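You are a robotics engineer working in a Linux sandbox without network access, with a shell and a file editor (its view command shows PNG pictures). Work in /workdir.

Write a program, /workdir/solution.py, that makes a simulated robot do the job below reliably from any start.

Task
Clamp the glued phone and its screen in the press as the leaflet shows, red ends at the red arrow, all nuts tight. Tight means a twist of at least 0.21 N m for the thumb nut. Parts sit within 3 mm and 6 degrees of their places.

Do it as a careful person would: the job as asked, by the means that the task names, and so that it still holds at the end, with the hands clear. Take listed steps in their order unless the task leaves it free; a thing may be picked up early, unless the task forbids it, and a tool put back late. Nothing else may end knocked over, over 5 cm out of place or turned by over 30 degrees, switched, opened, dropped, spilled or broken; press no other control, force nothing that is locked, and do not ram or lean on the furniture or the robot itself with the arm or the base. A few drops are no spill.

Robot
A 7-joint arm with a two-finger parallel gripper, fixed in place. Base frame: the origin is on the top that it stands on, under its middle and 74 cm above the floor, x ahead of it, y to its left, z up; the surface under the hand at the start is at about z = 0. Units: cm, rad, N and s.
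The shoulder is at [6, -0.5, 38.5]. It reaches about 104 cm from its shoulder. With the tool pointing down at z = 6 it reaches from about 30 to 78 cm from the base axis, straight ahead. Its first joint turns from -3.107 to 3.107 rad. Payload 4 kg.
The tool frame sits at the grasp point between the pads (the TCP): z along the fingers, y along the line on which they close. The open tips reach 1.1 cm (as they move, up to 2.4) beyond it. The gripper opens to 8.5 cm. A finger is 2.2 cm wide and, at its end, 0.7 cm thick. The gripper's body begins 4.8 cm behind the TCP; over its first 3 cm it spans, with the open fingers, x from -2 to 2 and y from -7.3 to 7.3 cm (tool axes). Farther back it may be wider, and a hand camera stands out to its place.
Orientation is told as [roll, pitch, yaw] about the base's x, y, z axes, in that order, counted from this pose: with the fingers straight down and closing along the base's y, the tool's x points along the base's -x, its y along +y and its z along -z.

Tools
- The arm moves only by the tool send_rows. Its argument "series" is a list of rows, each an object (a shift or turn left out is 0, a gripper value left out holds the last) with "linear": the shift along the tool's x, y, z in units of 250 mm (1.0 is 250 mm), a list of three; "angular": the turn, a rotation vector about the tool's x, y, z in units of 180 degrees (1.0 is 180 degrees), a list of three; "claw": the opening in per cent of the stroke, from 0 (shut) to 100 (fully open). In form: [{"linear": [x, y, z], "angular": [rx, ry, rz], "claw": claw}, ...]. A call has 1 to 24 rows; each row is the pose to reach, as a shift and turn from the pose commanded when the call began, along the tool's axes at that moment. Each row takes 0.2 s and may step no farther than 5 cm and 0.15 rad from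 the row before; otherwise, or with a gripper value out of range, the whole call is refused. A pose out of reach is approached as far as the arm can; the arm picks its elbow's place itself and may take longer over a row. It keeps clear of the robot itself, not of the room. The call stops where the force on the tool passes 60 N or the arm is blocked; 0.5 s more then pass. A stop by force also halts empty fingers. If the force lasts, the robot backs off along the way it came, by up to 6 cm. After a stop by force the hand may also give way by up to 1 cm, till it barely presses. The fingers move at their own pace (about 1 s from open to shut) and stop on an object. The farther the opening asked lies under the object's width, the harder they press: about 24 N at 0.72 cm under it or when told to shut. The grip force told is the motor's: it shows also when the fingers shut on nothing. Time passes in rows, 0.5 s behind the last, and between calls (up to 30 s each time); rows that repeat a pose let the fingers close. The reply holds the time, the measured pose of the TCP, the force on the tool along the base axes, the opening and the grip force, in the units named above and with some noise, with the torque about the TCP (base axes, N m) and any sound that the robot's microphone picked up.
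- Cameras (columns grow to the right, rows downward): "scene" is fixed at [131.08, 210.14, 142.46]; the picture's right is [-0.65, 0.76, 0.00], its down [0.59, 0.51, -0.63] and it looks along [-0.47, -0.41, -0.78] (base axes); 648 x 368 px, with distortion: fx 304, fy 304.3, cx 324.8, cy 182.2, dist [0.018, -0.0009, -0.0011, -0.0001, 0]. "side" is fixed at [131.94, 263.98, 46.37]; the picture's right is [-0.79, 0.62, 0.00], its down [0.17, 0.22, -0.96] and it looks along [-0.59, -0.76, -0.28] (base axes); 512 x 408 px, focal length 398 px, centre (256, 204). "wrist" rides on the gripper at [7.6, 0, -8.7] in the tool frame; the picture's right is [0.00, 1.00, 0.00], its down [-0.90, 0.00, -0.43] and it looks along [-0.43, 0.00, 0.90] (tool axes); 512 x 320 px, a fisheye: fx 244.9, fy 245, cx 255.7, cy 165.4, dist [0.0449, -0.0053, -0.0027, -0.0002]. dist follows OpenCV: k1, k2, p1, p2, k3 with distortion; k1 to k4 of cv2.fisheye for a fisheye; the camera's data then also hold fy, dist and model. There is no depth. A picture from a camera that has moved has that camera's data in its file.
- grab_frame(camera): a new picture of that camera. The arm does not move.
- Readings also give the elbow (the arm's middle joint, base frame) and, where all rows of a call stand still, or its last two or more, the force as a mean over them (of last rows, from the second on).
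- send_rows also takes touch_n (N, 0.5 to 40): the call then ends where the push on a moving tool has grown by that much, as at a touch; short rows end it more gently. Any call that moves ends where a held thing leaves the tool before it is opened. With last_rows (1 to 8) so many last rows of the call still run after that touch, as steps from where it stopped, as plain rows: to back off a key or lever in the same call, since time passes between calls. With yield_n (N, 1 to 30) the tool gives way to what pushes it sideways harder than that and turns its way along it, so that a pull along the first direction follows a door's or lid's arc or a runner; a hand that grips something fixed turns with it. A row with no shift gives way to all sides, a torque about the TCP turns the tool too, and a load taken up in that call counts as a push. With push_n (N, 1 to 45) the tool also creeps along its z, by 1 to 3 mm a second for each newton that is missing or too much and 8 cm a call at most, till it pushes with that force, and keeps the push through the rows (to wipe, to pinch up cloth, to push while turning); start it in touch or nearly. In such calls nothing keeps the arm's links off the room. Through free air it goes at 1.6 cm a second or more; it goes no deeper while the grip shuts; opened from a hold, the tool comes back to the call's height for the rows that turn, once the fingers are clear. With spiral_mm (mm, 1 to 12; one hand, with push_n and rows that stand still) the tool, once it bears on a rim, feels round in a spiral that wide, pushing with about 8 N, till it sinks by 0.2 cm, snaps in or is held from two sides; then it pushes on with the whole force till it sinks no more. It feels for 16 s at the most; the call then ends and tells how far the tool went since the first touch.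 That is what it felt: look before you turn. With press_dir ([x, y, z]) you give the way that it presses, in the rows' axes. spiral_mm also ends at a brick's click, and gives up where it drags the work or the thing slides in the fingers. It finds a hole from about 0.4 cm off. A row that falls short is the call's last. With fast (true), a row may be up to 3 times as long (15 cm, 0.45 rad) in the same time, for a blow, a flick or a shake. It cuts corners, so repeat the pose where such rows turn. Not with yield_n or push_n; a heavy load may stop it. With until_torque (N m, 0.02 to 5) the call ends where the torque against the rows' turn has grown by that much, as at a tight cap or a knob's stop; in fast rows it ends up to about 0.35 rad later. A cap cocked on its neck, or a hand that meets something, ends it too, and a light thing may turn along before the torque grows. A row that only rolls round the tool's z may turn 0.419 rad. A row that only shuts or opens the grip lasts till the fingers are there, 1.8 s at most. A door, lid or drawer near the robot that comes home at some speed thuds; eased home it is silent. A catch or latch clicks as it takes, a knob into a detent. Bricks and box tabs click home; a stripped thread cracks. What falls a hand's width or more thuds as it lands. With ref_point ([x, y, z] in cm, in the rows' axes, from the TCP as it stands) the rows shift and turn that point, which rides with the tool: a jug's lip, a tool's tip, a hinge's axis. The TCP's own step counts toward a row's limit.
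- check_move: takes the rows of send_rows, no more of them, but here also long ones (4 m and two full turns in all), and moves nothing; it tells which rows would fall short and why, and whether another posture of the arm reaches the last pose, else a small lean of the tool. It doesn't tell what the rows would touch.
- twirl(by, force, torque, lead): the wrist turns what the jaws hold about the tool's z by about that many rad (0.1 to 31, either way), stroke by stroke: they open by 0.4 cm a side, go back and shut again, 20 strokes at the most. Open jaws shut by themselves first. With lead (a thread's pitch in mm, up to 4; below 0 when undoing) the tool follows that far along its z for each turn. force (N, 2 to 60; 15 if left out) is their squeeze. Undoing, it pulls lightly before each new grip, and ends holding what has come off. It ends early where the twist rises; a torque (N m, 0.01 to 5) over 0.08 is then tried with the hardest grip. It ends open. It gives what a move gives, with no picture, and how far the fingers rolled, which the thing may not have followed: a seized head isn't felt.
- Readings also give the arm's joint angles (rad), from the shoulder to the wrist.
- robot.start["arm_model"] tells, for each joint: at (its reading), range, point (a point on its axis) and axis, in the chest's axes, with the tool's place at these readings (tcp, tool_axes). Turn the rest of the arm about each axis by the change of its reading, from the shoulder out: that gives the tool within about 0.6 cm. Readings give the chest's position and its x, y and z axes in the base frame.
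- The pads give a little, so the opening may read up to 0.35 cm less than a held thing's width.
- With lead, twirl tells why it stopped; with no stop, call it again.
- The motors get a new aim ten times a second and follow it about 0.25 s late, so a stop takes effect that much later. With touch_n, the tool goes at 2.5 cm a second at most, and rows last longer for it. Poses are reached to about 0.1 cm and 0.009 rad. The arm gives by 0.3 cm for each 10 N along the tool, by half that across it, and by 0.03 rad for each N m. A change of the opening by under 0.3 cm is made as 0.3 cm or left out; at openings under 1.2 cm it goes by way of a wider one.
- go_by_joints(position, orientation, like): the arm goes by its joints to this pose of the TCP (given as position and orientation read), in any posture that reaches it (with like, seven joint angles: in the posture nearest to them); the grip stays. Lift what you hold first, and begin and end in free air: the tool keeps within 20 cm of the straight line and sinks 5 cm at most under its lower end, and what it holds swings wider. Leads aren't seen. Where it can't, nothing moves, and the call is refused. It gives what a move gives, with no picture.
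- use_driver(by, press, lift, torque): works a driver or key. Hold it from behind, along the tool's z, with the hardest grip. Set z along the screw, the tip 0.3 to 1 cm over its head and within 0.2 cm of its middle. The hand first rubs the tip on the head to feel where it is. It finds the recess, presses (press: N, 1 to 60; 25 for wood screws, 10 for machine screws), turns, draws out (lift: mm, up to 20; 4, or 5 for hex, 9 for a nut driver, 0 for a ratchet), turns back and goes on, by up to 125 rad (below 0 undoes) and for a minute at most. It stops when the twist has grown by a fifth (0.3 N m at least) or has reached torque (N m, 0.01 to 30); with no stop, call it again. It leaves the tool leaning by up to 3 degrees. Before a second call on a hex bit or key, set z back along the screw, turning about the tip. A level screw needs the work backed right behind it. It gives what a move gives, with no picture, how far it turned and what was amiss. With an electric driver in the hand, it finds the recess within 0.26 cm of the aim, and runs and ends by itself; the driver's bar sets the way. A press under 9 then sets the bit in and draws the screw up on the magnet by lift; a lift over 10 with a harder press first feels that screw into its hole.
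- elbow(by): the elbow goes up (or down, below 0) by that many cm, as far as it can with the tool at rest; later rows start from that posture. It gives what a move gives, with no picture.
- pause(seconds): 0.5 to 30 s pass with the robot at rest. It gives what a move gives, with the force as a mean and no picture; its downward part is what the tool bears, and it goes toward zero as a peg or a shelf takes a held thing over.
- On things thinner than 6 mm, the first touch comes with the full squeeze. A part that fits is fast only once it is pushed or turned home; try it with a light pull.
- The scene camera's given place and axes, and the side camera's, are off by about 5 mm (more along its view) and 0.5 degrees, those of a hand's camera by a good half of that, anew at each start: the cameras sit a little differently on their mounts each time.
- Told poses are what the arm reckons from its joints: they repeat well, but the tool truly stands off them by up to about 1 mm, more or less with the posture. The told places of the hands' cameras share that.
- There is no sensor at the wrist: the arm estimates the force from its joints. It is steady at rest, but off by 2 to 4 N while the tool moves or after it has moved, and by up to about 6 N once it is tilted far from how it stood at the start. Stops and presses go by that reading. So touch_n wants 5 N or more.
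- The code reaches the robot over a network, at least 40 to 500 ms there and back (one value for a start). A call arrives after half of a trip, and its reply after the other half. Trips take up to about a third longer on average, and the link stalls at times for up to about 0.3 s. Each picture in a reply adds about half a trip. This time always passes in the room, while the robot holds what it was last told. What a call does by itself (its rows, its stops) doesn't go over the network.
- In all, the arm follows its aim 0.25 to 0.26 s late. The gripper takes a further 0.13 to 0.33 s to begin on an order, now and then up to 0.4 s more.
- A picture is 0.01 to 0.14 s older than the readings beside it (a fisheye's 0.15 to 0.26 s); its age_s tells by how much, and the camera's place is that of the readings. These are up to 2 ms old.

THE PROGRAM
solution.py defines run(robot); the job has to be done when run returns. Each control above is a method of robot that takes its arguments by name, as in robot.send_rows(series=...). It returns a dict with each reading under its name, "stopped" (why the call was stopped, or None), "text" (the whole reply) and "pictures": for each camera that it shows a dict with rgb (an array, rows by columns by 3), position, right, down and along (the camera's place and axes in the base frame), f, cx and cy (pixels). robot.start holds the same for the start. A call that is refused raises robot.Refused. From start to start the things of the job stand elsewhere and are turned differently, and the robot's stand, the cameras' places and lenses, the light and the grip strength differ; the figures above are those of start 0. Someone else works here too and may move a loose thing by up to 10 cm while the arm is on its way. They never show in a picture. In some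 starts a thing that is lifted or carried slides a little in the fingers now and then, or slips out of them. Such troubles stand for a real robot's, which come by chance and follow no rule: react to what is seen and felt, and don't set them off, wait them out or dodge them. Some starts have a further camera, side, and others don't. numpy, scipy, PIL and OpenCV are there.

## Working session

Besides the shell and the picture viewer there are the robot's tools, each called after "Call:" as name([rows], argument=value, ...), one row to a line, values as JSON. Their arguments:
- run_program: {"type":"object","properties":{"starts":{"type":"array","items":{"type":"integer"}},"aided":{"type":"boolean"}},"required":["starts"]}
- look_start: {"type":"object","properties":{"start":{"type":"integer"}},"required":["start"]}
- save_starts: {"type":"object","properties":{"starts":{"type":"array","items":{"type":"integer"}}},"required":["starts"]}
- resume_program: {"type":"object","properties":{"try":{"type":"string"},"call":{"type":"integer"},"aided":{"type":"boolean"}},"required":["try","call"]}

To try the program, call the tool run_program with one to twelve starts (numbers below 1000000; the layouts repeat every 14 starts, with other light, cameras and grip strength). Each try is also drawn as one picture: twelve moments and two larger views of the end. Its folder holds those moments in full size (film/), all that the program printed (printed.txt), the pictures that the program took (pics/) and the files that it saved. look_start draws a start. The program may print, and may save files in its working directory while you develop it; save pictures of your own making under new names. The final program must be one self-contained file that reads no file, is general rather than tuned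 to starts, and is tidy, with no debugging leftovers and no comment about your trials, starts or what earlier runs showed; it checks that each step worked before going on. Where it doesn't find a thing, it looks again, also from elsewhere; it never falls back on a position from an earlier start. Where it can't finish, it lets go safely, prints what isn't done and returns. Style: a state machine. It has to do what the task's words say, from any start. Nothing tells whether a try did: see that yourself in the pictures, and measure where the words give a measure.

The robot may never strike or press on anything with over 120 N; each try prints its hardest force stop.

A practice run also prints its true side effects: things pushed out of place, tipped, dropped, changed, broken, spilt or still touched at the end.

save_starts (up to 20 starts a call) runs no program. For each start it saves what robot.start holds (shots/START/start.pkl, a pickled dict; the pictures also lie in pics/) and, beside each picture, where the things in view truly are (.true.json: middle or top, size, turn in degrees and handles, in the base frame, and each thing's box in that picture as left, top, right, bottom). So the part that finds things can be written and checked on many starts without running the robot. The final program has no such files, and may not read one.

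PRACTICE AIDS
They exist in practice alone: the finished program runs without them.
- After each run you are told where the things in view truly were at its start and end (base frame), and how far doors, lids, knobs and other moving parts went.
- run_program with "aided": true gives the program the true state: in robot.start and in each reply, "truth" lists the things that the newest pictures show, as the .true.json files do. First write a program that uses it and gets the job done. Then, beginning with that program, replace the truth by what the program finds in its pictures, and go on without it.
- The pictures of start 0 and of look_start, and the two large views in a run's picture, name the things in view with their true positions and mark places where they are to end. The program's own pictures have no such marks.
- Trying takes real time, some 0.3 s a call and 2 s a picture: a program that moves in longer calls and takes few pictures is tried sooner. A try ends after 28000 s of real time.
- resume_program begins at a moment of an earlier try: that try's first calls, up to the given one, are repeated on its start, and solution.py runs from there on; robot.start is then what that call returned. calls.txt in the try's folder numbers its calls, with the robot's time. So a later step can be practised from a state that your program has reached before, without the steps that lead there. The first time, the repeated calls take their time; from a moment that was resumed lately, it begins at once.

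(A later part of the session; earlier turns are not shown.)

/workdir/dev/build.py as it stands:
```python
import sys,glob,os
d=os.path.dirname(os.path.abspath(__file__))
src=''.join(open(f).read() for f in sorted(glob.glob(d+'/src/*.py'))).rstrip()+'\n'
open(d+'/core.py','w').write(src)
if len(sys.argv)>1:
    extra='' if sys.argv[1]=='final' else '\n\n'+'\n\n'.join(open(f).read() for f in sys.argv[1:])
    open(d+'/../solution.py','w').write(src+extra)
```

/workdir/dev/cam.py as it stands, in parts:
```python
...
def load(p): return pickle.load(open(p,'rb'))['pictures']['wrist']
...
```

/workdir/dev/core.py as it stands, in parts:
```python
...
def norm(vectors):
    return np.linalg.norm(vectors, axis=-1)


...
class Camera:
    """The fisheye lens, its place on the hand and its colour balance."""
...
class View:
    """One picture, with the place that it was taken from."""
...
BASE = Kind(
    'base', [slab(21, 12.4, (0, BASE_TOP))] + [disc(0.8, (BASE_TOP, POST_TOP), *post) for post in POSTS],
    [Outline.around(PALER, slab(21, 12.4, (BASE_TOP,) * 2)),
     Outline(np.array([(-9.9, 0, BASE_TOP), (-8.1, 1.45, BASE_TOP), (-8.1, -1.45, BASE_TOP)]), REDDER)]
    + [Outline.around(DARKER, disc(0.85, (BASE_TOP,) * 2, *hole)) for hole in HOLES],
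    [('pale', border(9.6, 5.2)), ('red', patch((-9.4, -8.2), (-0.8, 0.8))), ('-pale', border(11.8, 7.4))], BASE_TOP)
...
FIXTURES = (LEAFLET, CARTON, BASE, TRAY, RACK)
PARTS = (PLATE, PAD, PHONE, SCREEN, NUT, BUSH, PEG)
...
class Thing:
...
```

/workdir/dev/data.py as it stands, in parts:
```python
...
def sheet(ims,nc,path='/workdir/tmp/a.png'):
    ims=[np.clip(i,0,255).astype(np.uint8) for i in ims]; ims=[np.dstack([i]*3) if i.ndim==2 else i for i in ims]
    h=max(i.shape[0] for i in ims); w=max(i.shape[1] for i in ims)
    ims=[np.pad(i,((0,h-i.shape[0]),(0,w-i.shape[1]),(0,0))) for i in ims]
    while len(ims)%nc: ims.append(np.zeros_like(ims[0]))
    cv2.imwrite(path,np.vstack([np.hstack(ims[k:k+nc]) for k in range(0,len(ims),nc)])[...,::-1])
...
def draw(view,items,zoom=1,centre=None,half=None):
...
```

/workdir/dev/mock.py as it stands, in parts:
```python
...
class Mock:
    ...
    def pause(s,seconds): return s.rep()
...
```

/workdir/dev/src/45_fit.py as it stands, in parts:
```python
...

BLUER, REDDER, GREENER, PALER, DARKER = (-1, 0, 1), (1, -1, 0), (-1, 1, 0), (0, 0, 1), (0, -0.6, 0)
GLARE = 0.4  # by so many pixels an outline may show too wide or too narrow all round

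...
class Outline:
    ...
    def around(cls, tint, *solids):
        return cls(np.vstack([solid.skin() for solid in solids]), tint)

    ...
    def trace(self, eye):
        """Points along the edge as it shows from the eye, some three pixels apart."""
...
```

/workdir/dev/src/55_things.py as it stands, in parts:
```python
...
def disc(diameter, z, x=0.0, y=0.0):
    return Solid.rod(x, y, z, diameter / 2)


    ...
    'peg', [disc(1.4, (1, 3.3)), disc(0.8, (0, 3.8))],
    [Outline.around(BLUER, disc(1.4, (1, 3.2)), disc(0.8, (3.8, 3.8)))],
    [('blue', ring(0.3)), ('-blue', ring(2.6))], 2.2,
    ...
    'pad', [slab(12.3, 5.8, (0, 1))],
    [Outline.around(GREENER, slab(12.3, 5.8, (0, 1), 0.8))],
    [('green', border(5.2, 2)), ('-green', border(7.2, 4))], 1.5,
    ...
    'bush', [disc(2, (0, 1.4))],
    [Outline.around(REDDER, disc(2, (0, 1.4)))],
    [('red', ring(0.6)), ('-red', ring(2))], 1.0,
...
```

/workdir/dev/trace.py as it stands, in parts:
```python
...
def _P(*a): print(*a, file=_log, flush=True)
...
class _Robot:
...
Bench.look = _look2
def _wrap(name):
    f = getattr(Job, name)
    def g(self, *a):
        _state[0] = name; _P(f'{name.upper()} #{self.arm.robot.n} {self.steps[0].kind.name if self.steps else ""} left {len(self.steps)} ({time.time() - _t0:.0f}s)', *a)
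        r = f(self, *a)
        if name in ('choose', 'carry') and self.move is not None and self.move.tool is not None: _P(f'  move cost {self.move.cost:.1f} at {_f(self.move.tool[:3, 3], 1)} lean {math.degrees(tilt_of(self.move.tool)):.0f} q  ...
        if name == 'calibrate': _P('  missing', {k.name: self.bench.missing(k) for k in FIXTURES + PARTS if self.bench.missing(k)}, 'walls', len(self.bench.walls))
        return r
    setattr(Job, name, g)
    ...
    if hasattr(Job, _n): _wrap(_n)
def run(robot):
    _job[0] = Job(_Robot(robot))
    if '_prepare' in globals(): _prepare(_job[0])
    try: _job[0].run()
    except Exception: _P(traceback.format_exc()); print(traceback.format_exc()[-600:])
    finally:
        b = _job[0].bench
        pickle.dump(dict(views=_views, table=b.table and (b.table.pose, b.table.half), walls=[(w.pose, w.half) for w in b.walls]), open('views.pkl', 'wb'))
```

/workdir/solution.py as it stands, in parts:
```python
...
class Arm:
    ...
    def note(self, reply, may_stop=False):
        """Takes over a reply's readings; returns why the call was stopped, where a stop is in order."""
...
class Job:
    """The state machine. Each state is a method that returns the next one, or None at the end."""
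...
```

```bash
cd /workdir && cat runs/012_start0/log.txt | cut -c1-200; cat >> dev/data.py <<'E'
KINDS={k.name:k for k in FIXTURES+PARTS}
def load_run(name):
    d=pickle.load(open(glob.glob(f'/workdir/runs/{name}*/views.pkl')[0],'rb')); L=d['views']; cam=Camera(L[0]['picture'],L[0]['tool']); cam.correction=L[-1]['correction']; cam.gain=L[-1]['gain']; views=[]
    for e in L:
        v=View(cam,e['picture'],e['tool'],e['opening']); v.e=e; v.things=[Thing(KINDS[k],p) for k,p in e['things']]; v.seated=[Thing(KINDS[k],p) for k,p in e['seated']]
        v.held=e['held'] and Thing(KINDS[e['held'][0]],e['held'][1]); v.part=e['part'] and Thing(KINDS[e['part'][0]],e['part'][1]); v.state=e['state']; v.truth=e['truth']; views.append(v)
    return cam,views
def show(v,size=384,half=None):
    if v.held: t=Thing(v.held.kind,v.tool@v.held.pose)
    elif v.state=='take' or not v.seated and v.part: t=v.part
    else: t=[t for t in v.things if t.kind is BASE][0]
    items=[(t.kind.outlines,t.pose)]+[(BASE.outlines,b.pose) for b in v.things if b.kind is BASE and b is not t]
    return draw(v,items,size,t.middle,half or norm(t.kind.body[0].extent)+2)
E
cat > tmp/s.py <<'E'
from data import *
cam,views=load_run(sys.argv[1]); ids=eval(sys.argv[2]); size=int(sys.argv[3]) if len(sys.argv)>3 else 300
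sheet([show(views[i],size) for i in ids],min(len(ids),1536//size))
E
./py tmp/s.py 012 "range(-5,0)"
```

```text
SURVEY #0 peg left 19 (0s)
  #1 send_rows  t 1 [48.35, -20.91, 38.01] F [-0.0, -0.0, 0.0] op 8.51 
  fit base v7x8 s=0.96 d=[-0.31, 0.27, -0.0] r=[0.0, 0.0, -2.8] z=-0.00 err [-0.09, 0.06, -0.0] yaw 0.4 tilt 0.0/0 [-0.1, 0.39, 0.12] [-0.35, -0.08, -0.19]
  fit base v7x8 s=0.11 d=[0.18, 0.04, -0.0] r=[0.0, 0.0, 3.4] z=-0.00 err [32.73, 19.48, -0.0] yaw 68.5 tilt 0.0/0 [0.0, 0.1, -0.37] [-0.17, 0.03, 0.01]
  fit base v7x8 s=0.12 d=[0.42, 0.01, -0.0] r=[0.0, 0.0, 1.7] z=-0.00 err [35.78, 15.49, -0.0] yaw 26.0 tilt 0.0/0 [-0.12, -0.02, -0.08] [0.1, -0.21, -0.21]
  fit base v7x8 s=0.10 d=[0.1, 0.13, 0.0] r=[0.0, 0.0, 3.9] z=0.00 err [28.93, 9.13, 0.0] yaw -38.9 tilt 0.0/0 [-0.11, 0.1, 0.39] [-0.04, -0.04, 0.02]
CALIBRATE #29 peg left 19 (48s)
  fit base v11x4 s=0.97 d=[-0.29, 0.29, -0.05] r=[0.0, 0.0, -2.7] z=-0.05 err [-0.07, 0.08, -0.05] yaw 0.4 tilt 0.0/0 [-0.19, 0.38, 0.25] [-0.34, -0.08, -0.16]
  fit base v11x4 s=0.09 d=[-0.71, 0.32, -0.0] r=[0.0, 0.0, 0.0] z=-0.00 err [-13.04, -24.17, -0.0] yaw 50.1 tilt 0.0/0 [0.03, 0.08, 0.02] [-0.07, 0.03, -0.13]
  fit base v11x4 s=0.17 d=[-0.99, -0.53, -0.0] r=[0.0, 0.0, 7.1] z=-0.00 err [-9.07, -23.05, -0.0] yaw -20.1 tilt 0.0/0 [0.03, -0.05, -0.74] [0.15, -0.3, -0.23]
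  fit base v11x4 s=0.11 d=[-0.51, -0.08, 0.0] r=[0.0, 0.0, -1.9] z=0.00 err [-7.79, -35.9, 0.0] yaw 67.9 tilt 0.0/0 [-0.0, -0.08, 0.06] [0.11, 0.04, -0.1]
  missing {} walls 2
CHOOSE #45 peg left 19 (90s)
  move cost 1.5 at [58.7, -7.4, 4.0] lean 0 q [-0.1, 0.8, -0.0, 1.5, 0.0, 0.8, -1.2]
TAKE #45 peg left 19 (94s)
  #46 send_rows {'claw': 39} t 138 [39.35, 21.17, 8.69] F [-0.0, -2.0, -0.0] op 3.28 
  fit peg v12x1 s=1.00 d=[0.01, -0.01, -0.0] r=[0.0, 0.0, 0.0] z=-0.00 err [0.01, 0.05, -0.0] yaw 0.0 tilt 0.0/0
  fit peg v12x1 s=1.00 d=[0.0, -0.0, -0.0] r=[0.0, 0.0, 0.0] z=-0.00 err [0.01, 0.05, -0.0] yaw 0.0 tilt 0.0/0
  #52 send_rows {'touch_n': 10} t 149 [58.73, -7.42, 8.33] F [-0.0, -0.0, -0.0] op 3.28 
  fit peg v13x1 s=1.00 d=[-0.01, 0.02, -0.0] r=[0.0, 0.0, -0.2] z=-0.00 err [-0.01, 0.08, -0.0] yaw 0.0 tilt 0.0/0
  fit peg v13x2 s=1.00 d=[0.0, -0.02, -0.0] r=[0.0, 0.0, -0.2] z=-0.00 err [-0.0, 0.06, -0.0] yaw 0.0 tilt 0.0/0
  #55 send_rows {'touch_n': 10} t 152 [58.65, -7.41, 5.61] F [-1.0, -1.0, 0.0] op 3.28 
  #56 send_rows {'touch_n': 8} t 154 [58.69, -7.51, 4.04] F [-1.0, -2.0, 1.0] op 3.28 
  #57 send_rows {'claw': 5} t 156 [58.7, -7.51, 4.03] F [-1.0, -2.0, 1.0] op 1.41 
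  #58 send_rows  t 158 [58.71, -7.49, 15.06] F [0.0, -1.0, -1.0] op 1.41 
CARRY #58 peg left 19 (113s)
  fit peg v14x1 s=0.64 d=[-0.01, 0.03, 0.01] r=[0.2, 0.0, -0.0] z=11.04 err [-0.02, 0.04, 0.04] yaw 0.0 tilt 0.3/0
  move cost 1.6 at [48.5, 24.2, 4.3] lean 0 q [0.5, 0.8, -0.0, 1.7, 0.0, 0.7, 0.4]
SEAT #61 peg left 19 (117s)
  fit peg v15x1 s=1.00 d=[0.02, 0.02, -0.02] r=[0.1, -0.2, -0.0] z=9.81 err [-0.01, 0.09, 0.01] yaw 0.0 tilt 0.2/0
  fit base v15x1 s=0.99 d=[0.03, 0.05, -0.0] r=[0.0, 0.0, -0.2] z=-0.05 err [-0.04, 0.12, -0.05] yaw 0.3 tilt 0.0/0
  #64 send_rows {'touch_n': 10} t 170 [48.5, 24.24, 6.29] F [1.0, -2.0, 0.0] op 1.41 
  fit peg v16x1 s=0.44 d=[-0.03, -0.03, -0.02] r=[-0.5, 0.4, -0.0] z=2.31 err [0.0, 0.04, 0.01] yaw 0.0 tilt 0.6/0
AFTER_SETBACK #66 peg left 19 (121s) hold
```

View /workdir/tmp/a.png

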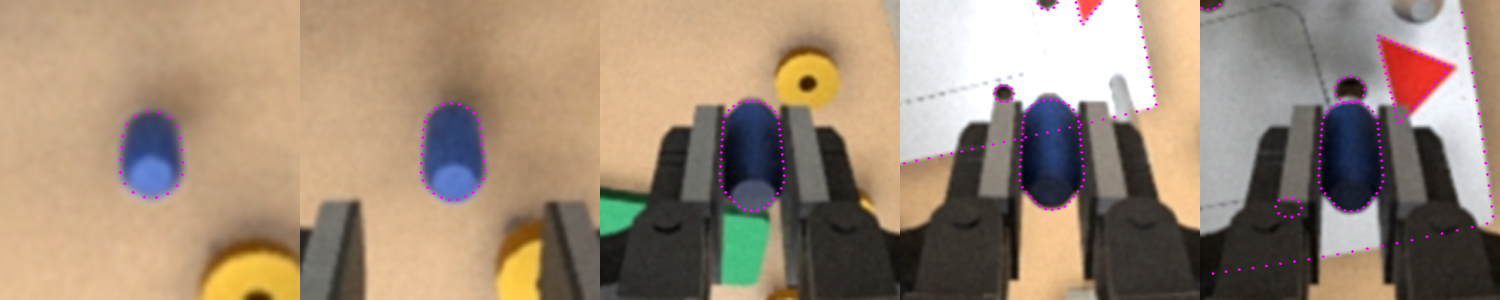

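```bash
cd /workdir && python3 - <<'E'
p='dev/src/45_fit.py'; s=open(p).read()
s=s.replace("BLUER, REDDER, GREENER, PALER, DARKER = (-1, 0, 1), (1, -1, 0), (-1, 1, 0), (0, 0, 1), (0, -0.6, 0)\n",
"""BLUER, REDDER, PALER, DARKER = (-1, 0, 1), (1, -1, 0), (0, 0, 1), (0, -0.6, 0)
PEG_BLUE, BUSH_RED, PAD_GREEN = (-1, 0, 0.42), (0.46, -1, 0), (-1, 0.38, 0)  # each is blind to its part's own shading
""")
open(p,'w').write(s)
p='dev/src/55_things.py'; s=open(p).read()
s=s.replace("Outline.around(BLUER, disc(1.4","Outline.around(PEG_BLUE, disc(1.4").replace("around(GREENER","around(PAD_GREEN").replace("around(REDDER, disc(2,","around(BUSH_RED, disc(2,")
open(p,'w').write(s)
p='dev/trace.py'; s=open(p).read()
s=s.replace("        r = f(self, *a)\n","        if not a: _keep(self, name)\n        r = f(self, *a)\n")
s=s.replace("def _wrap(name):",'''_states = {}
def _pack(x):
    if isinstance(x, Kind): return ('@kind', x.name)
    if isinstance(x, (Thing, Solid, Move, Step)): return ('@' + type(x).__name__, {k: _pack(v) for k, v in vars(x).items()})
    if isinstance(x, list): return [_pack(v) for v in x]
    return copy.deepcopy(x)
def _unpack(x):
    if isinstance(x, tuple) and x and isinstance(x[0], str) and x[0] == '@kind': return next(k for k in FIXTURES + PARTS if k.name == x[1])
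    if isinstance(x, tuple) and x and isinstance(x[0], str) and x[0][:1] == '@': return globals()[x[0][1:]](**{k: _unpack(v) for k, v in x[1].items()})
    if isinstance(x, list): return [_unpack(v) for v in x]
    return x
def _keep(j, name):
    b = j.bench
    _states.setdefault(j.arm.robot.n, dict(state=name, job={k: _pack(v) for k, v in vars(j).items() if k not in ('arm', 'bench', 'planner', 'views') and not callable(v)},
        bench={k: _pack(v) for k, v in vars(b).items() if k not in ('arm', 'camera')}, camera=(b.camera.correction, b.camera.gain)))
def _wrap(name):''')
a=s.index("def run(robot):")
s=s[:a]+'''def run(robot):
    r = _Robot(robot); first = None
    if '_RESUME' in globals():
        folder, n = _RESUME; d = pickle.load(open(f'/workdir/runs/{folder}/states.pkl', 'rb')); now = r.start; r.start = d['start']; r.n = n; st = d['states'][n]
        j = Job(r); j.arm.note(robot.pause(seconds=0.5)); r.n += 1; b = j.bench; b.camera.correction, b.camera.gain = st['camera']
        for k, v in st['job'].items(): setattr(j, k, _unpack(v))
        for k, v in st['bench'].items(): setattr(b, k, _unpack(v))
        j.part = next((t for t in b.things if j.part and t.kind is j.part.kind and np.allclose(t.pose, j.part.pose)), j.part)
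        first = getattr(j, st['state']); _states.update({k: v for k, v in d['states'].items() if k < n})
    else: j = Job(r)
    _job[0] = j
    if '_prepare' in globals(): first = _prepare(j) or first
    try:
        if first:
            def once(): del j.survey; return first
            j.survey = once
        j.run()
    except Exception: _P(traceback.format_exc()); print(traceback.format_exc()[-600:])
    finally:
        pickle.dump(dict(views=_views), open('views.pkl', 'wb'))
        pickle.dump(dict(start={k: v for k, v in r.start.items() if k != 'truth'}, states=_states), open('states.pkl', 'wb'))
'''
open(p,'w').write(s)
E
cat > res <<'E'
#!/bin/sh
# res FOLDER CALL [extra.py]: builds solution.py to resume there
echo "_RESUME = ('$1', $2)" > /workdir/tmp/resume.py; python3 /workdir/dev/build.py /workdir/dev/trace.py /workdir/tmp/resume.py $3
E
chmod +x res; python3 dev/build.py dev/trace.py; tail -3 runs/012_start0/calls.txt
```

```text
64 169.7 s send_rows
65 170.8 s pause
66 170.8 s grab_frame
```

Call:
run_program(starts=[0], aided=true)

```text
start 0: the program ran to its end; ended at 202 s after 86 calls; force stops 0; side effects: none; picture: runs/013_start0/film.png
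truly, at the start (base frame, cm): press base middle [42.2, 27.0, 4.1], turned 155.0 degrees; silicone pad middle [77.2, 18.4, 0.5], turned -71.0 degrees; glued phone middle [63.9, 40.1, 1.6], turned -144.0 degrees; new screen middle [76.4, 49.1, 1.3], turned -144.0 degrees; silicone pad middle [59.8, 8.4, 0.5], turned -173.0 degrees; clear press plate middle [44.6, -15.0, 1.9], turned -143.0 degrees; stop peg middle [27.4, -3.6, 1.9], turned -179.0 degrees; stop peg middle [58.7, -7.5, 1.9], turned -164.0 degrees; stop peg middle [32.8, 19.2, 1.9], turned -171.0 degrees; stop peg middle [61.5, 21.9, 1.9], turned -136.0 degrees; stop peg middle [73.2, 8.9, 1.9], turned -46.0 degrees; stop peg middle [32.6, -7.8, 1.9], turned 136.0 degrees; spring bush middle [31.5, -24.8, 0.7], turned 8.0 degrees; spring bush middle [28.7, 10.7, 0.7], turned -165.0 degrees; spring bush middle [21.4, -2.2, 0.7], turned 137.0 degrees; spring bush middle [28.8, -15.8, 0.7], turned -162.0 degrees
truly, at the end (base frame, cm): press base middle [42.2, 27.0, 4.1], turned 155.0 degrees; silicone pad middle [77.2, 18.4, 0.5], turned -71.0 degrees; glued phone middle [63.9, 40.1, 1.6], turned -144.0 degrees; new screen middle [76.4, 49.1, 1.3], turned -144.0 degrees; silicone pad middle [59.8, 8.4, 0.5], turned -173.0 degrees; clear press plate middle [44.6, -15.0, 1.9], turned -143.0 degrees; stop peg middle [27.4, -3.6, 1.9], turned -179.0 degrees; stop peg middle [61.4, 22.0, 2.5], turned -133.0 degrees; stop peg middle [73.2, 8.9, 1.9], turned -46.0 degrees; stop peg middle [32.6, -7.8, 1.9], turned 136.0 degrees; spring bush middle [28.7, 10.7, 0.7], turned -165.0 degrees; spring bush middle [21.4, -2.2, 0.7], turned 137.0 degrees; spring bush middle [28.8, -15.8, 0.7], turned -162.0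 degrees; thumb nut middle [70.5, 12.8, 0.8], turned 120.0 degrees; thumb nut middle [50.8, 12.1, 0.8], turned 100.0 degrees; thumb nut middle [54.9, -4.0, 0.8], turned -17.0 degrees
Setback: stopped in row 11: the held thing left the tool; the commanded pose is now the measured one
```

```bash
cd /workdir && ls && wc -l dev/src/*.py && cat runs/013_start0/log.txt | head -150
```

```text
dev
pics
py
res
runs
shots
solution.py
start0
tmp
   28 dev/src/00_head.py
  139 dev/src/10_geometry.py
  137 dev/src/20_robot.py
  137 dev/src/30_arm.py
  120 dev/src/40_camera.py
  101 dev/src/45_fit.py
   52 dev/src/50_room.py
  225 dev/src/55_things.py
  169 dev/src/60_bench.py
  144 dev/src/70_plan.py
  194 dev/src/80_job.py
 1446 total
SURVEY #0 peg left 19 (0s)
  #1 send_rows  t 1 [48.37, -20.91, 38.0] F [-0.0, 0.0, 0.0] op 8.51 
  fit base v7x8 s=0.96 d=[-0.3, 0.3, -0.0] r=[0.0, 0.0, -2.7] z=-0.00 err [-0.09, 0.09, -0.0] yaw 0.5 tilt 0.0/0 [-0.12, 0.4, 0.14] [-0.35, -0.07, -0.18]
  fit base v7x8 s=0.12 d=[0.06, -0.03, -0.0] r=[0.0, 0.0, 3.3] z=-0.00 err [32.61, 19.42, -0.0] yaw 68.3 tilt 0.0/0 [-0.09, 0.09, -0.08] [-0.15, 0.08, 0.2]
  fit base v7x8 s=0.13 d=[0.45, -0.23, -0.0] r=[0.0, 0.0, -0.5] z=-0.00 err [36.09, 14.96, -0.0] yaw 23.8 tilt 0.0/0 [-0.02, 0.03, -0.2] [0.04, -0.17, 0.01]
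  fit base v7x8 s=0.12 d=[-0.04, 0.25, 0.0] r=[0.0, 0.0, 4.8] z=0.00 err [28.79, 9.25, 0.0] yaw -38.0 tilt 0.0/0 [-0.05, 0.1, 0.62] [-0.28, -0.08, 0.11]
CALIBRATE #29 peg left 19 (46s)
  fit base v11x4 s=0.97 d=[-0.28, 0.28, -0.03] r=[0.0, 0.0, -2.7] z=-0.03 err [-0.06, 0.07, -0.03] yaw 0.5 tilt 0.0/0 [-0.22, 0.38, 0.24] [-0.32, 0.04, -0.16]
  fit base v11x4 s=0.08 d=[0.02, 0.18, -0.0] r=[0.0, 0.0, -1.0] z=-0.00 err [-12.6, -25.15, -0.0] yaw 49.1 tilt 0.0/0 [-0.03, 0.1, 0.06] [-0.24, 0.03, -0.0]
  fit base v11x4 s=0.19 d=[-0.98, -0.59, -0.01] r=[0.0, 0.0, 7.1] z=-0.01 err [-9.06, -23.1, -0.01] yaw -20.2 tilt 0.0/0 [0.06, -0.05, -0.78] [0.18, -0.3, -0.23]
  fit base v11x4 s=0.11 d=[-0.43, -0.07, 0.0] r=[0.0, 0.0, -1.2] z=0.00 err [-7.72, -35.88, 0.0] yaw 68.5 tilt 0.0/0 [-0.01, -0.08, 0.07] [0.12, 0.05, -0.07]
  missing {} walls 2
CHOOSE #45 peg left 19 (83s)
  move cost 1.5 at [58.7, -7.4, 4.0] lean 0 q [-0.1, 0.8, -0.0, 1.5, 0.0, 0.8, -1.2]
TAKE #45 peg left 19 (86s)
  #46 send_rows {'claw': 39} t 136 [39.35, 21.14, 8.74] F [0.0, -2.0, -1.0] op 3.28 
  fit peg v12x1 s=1.00 d=[0.03, 0.03, -0.0] r=[0.0, 0.0, 0.1] z=-0.00 err [-0.0, 0.09, -0.0] yaw 0.0 tilt 0.0/0
  fit peg v12x1 s=1.00 d=[-0.0, 0.0, -0.0] r=[0.0, 0.0, 0.1] z=-0.00 err [-0.0, 0.09, -0.0] yaw 0.0 tilt 0.0/0
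  #53 send_rows {'touch_n': 10} t 148 [58.72, -7.41, 8.35] F [-0.0, -0.0, 1.0] op 3.28 
  fit peg v13x1 s=1.00 d=[-0.01, 0.0, 0.0] r=[0.0, 0.0, -0.1] z=-0.00 err [-0.02, 0.09, -0.0] yaw 0.0 tilt 0.0/0
  fit peg v13x2 s=1.00 d=[0.0, -0.0, 0.0] r=[0.0, 0.0, -0.0] z=-0.00 err [-0.01, 0.09, -0.0] yaw 0.0 tilt 0.0/0
  #56 send_rows {'touch_n': 10} t 151 [58.64, -7.42, 5.63] F [0.0, 0.0, -0.0] op 3.28 
  #57 send_rows {'touch_n': 8} t 153 [58.7, -7.41, 4.0] F [-0.0, -1.0, -1.0] op 3.28 
  #58 send_rows {'claw': 5} t 154 [58.7, -7.41, 4.0] F [-0.0, -1.0, -0.0] op 1.41 
  #59 send_rows  t 157 [58.74, -7.42, 15.08] F [-1.0, -1.0, -1.0] op 1.41 
CARRY #59 peg left 19 (105s)
  fit peg v14x1 s=0.63 d=[0.03, -0.1, 0.02] r=[-1.3, -0.3, -0.0] z=11.02 err [0.01, 0.03, 0.02] yaw 0.0 tilt 1.2/0
  move cost 1.7 at [48.5, 24.2, 4.3] lean 1 q [0.5, 0.8, -0.0, 1.7, 0.0, 0.7, 0.3]
SEAT #62 peg left 19 (110s)
  fit peg v15x1 s=0.86 d=[0.02, 0.02, -0.02] r=[0.1, -0.2, 0.0] z=9.81 err [-0.01, 0.01, 0.01] yaw 0.0 tilt 0.5/1
  fit base v15x1 s=0.99 d=[0.03, 0.02, -0.01] r=[0.0, 0.0, -0.2] z=-0.05 err [-0.04, 0.09, -0.05] yaw 0.3 tilt 0.0/0
  #65 send_rows {'touch_n': 10} t 168 [48.47, 24.08, 6.32] F [0.0, -2.0, -0.0] op 1.41 
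  fit peg v16x1 s=1.00 d=[-0.02, -0.02, -0.03] r=[-0.4, 0.3, 0.0] z=2.33 err [-0.01, -0.0, 0.03] yaw 0.0 tilt 0.6/2
  fit base v16x1 s=0.93 d=[-0.02, 0.0, -0.02] r=[0.0, 0.0, 0.1] z=-0.07 err [-0.06, 0.09, -0.07] yaw 0.4 tilt 0.0/0
  #68 send_rows {'touch_n': 10} t 170 [48.43, 24.23, 5.81] F [-1.0, 0.0, -0.0] op 1.41 
  #69 send_rows {'touch_n': 6} t 174 [48.52, 24.19, 4.42] F [0.0, -0.0, 1.0] op 1.41 stopped in row 12: the force on the tool changed by as much as was asked; the commanded pose now lies on the row's line, as far along as the tool got
  fit peg v17x1 s=0.97 d=[0.0, 0.01, 0.0] r=[0.2, -0.2, 0.0] z=0.39 err [0.02, 0.02, -0.01] yaw 0.0 tilt 0.4/1
  #72 send_rows {'claw': 27} t 176 [48.52, 24.16, 4.42] F [0.0, -1.0, 0.0] op 2.27 
  #73 send_rows  t 178 [48.52, 24.11, 13.86] F [-1.0, -2.0, -2.0] op 2.27 
CONFIRM #73 peg left 19 (120s)
  fit base v18x1 s=0.93 d=[0.02, -0.02, -0.0] r=[0.0, 0.0, -0.1] z=-0.07 err [-0.04, 0.07, -0.07] yaw 0.3 tilt 0.0/0
  fit peg v18x1 s=1.00 d=[-0.0, -0.01, -0.0] r=[0.0, 0.0, 0.1] z=0.33 err [0.01, 0.04, -0.07] yaw 0.0 tilt 0.0/0
CHOOSE #75 peg left 18 (121s)
  move cost 1.5 at [61.4, 22.0, 4.0] lean 0 q [0.4, 0.9, -0.0, 1.2, 0.0, 1.0, -0.9]
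TAKE #75 peg left 18 (124s)
  #76 send_rows {'claw': 39} t 184 [48.54, 24.15, 13.9] F [-0.0, -1.0, -1.0] op 3.28 
  fit peg v19x1 s=1.00 d=[-0.0, -0.02, -0.0] r=[0.0, 0.0, 0.0] z=0.01 err [-0.06, 0.05, 0.01] yaw 0.0 tilt 0.0/0
  fit peg v19x1 s=1.00 d=[0.0, 0.0, -0.0] r=[0.0, 0.0, 0.0] z=0.00 err [-0.06, 0.05, 0.0] yaw 0.0 tilt 0.0/0
  #80 send_rows {'touch_n': 10} t 193 [61.43, 21.96, 8.36] F [-0.0, -1.0, -0.0] op 3.28 
  fit peg v20x1 s=1.00 d=[0.0, 0.03, -0.0] r=[0.0, 0.0, -0.1] z=0.00 err [-0.06, 0.08, 0.0] yaw 0.0 tilt 0.0/0
  fit peg v20x2 s=1.00 d=[0.0, -0.01, -0.0] r=[0.0, 0.0, -0.2] z=0.00 err [-0.06, 0.07, 0.0] yaw 0.0 tilt 0.0/0
  #83 send_rows {'touch_n': 10} t 196 [61.43, 21.93, 5.6] F [-1.0, -1.0, 1.0] op 3.28 
  #84 send_rows {'touch_n': 8} t 198 [61.46, 22.03, 4.02] F [-0.0, -1.0, 0.0] op 3.28 
  #85 send_rows {'claw': 5} t 199 [61.46, 22.03, 4.02] F [-0.0, -1.0, 0.0] op 1.41 
  #86 send_rows  t 202 [61.46, 22.02, 15.08] F [-1.0, -2.0, -0.0] op 0.35 stopped in row 11: the held thing left the tool; the commanded pose is now the measured one
AFTER_SETBACK #86 peg left 18 (135s) stopped in row 11: the held thing left the tool; the commanded pose is now the measured one
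```

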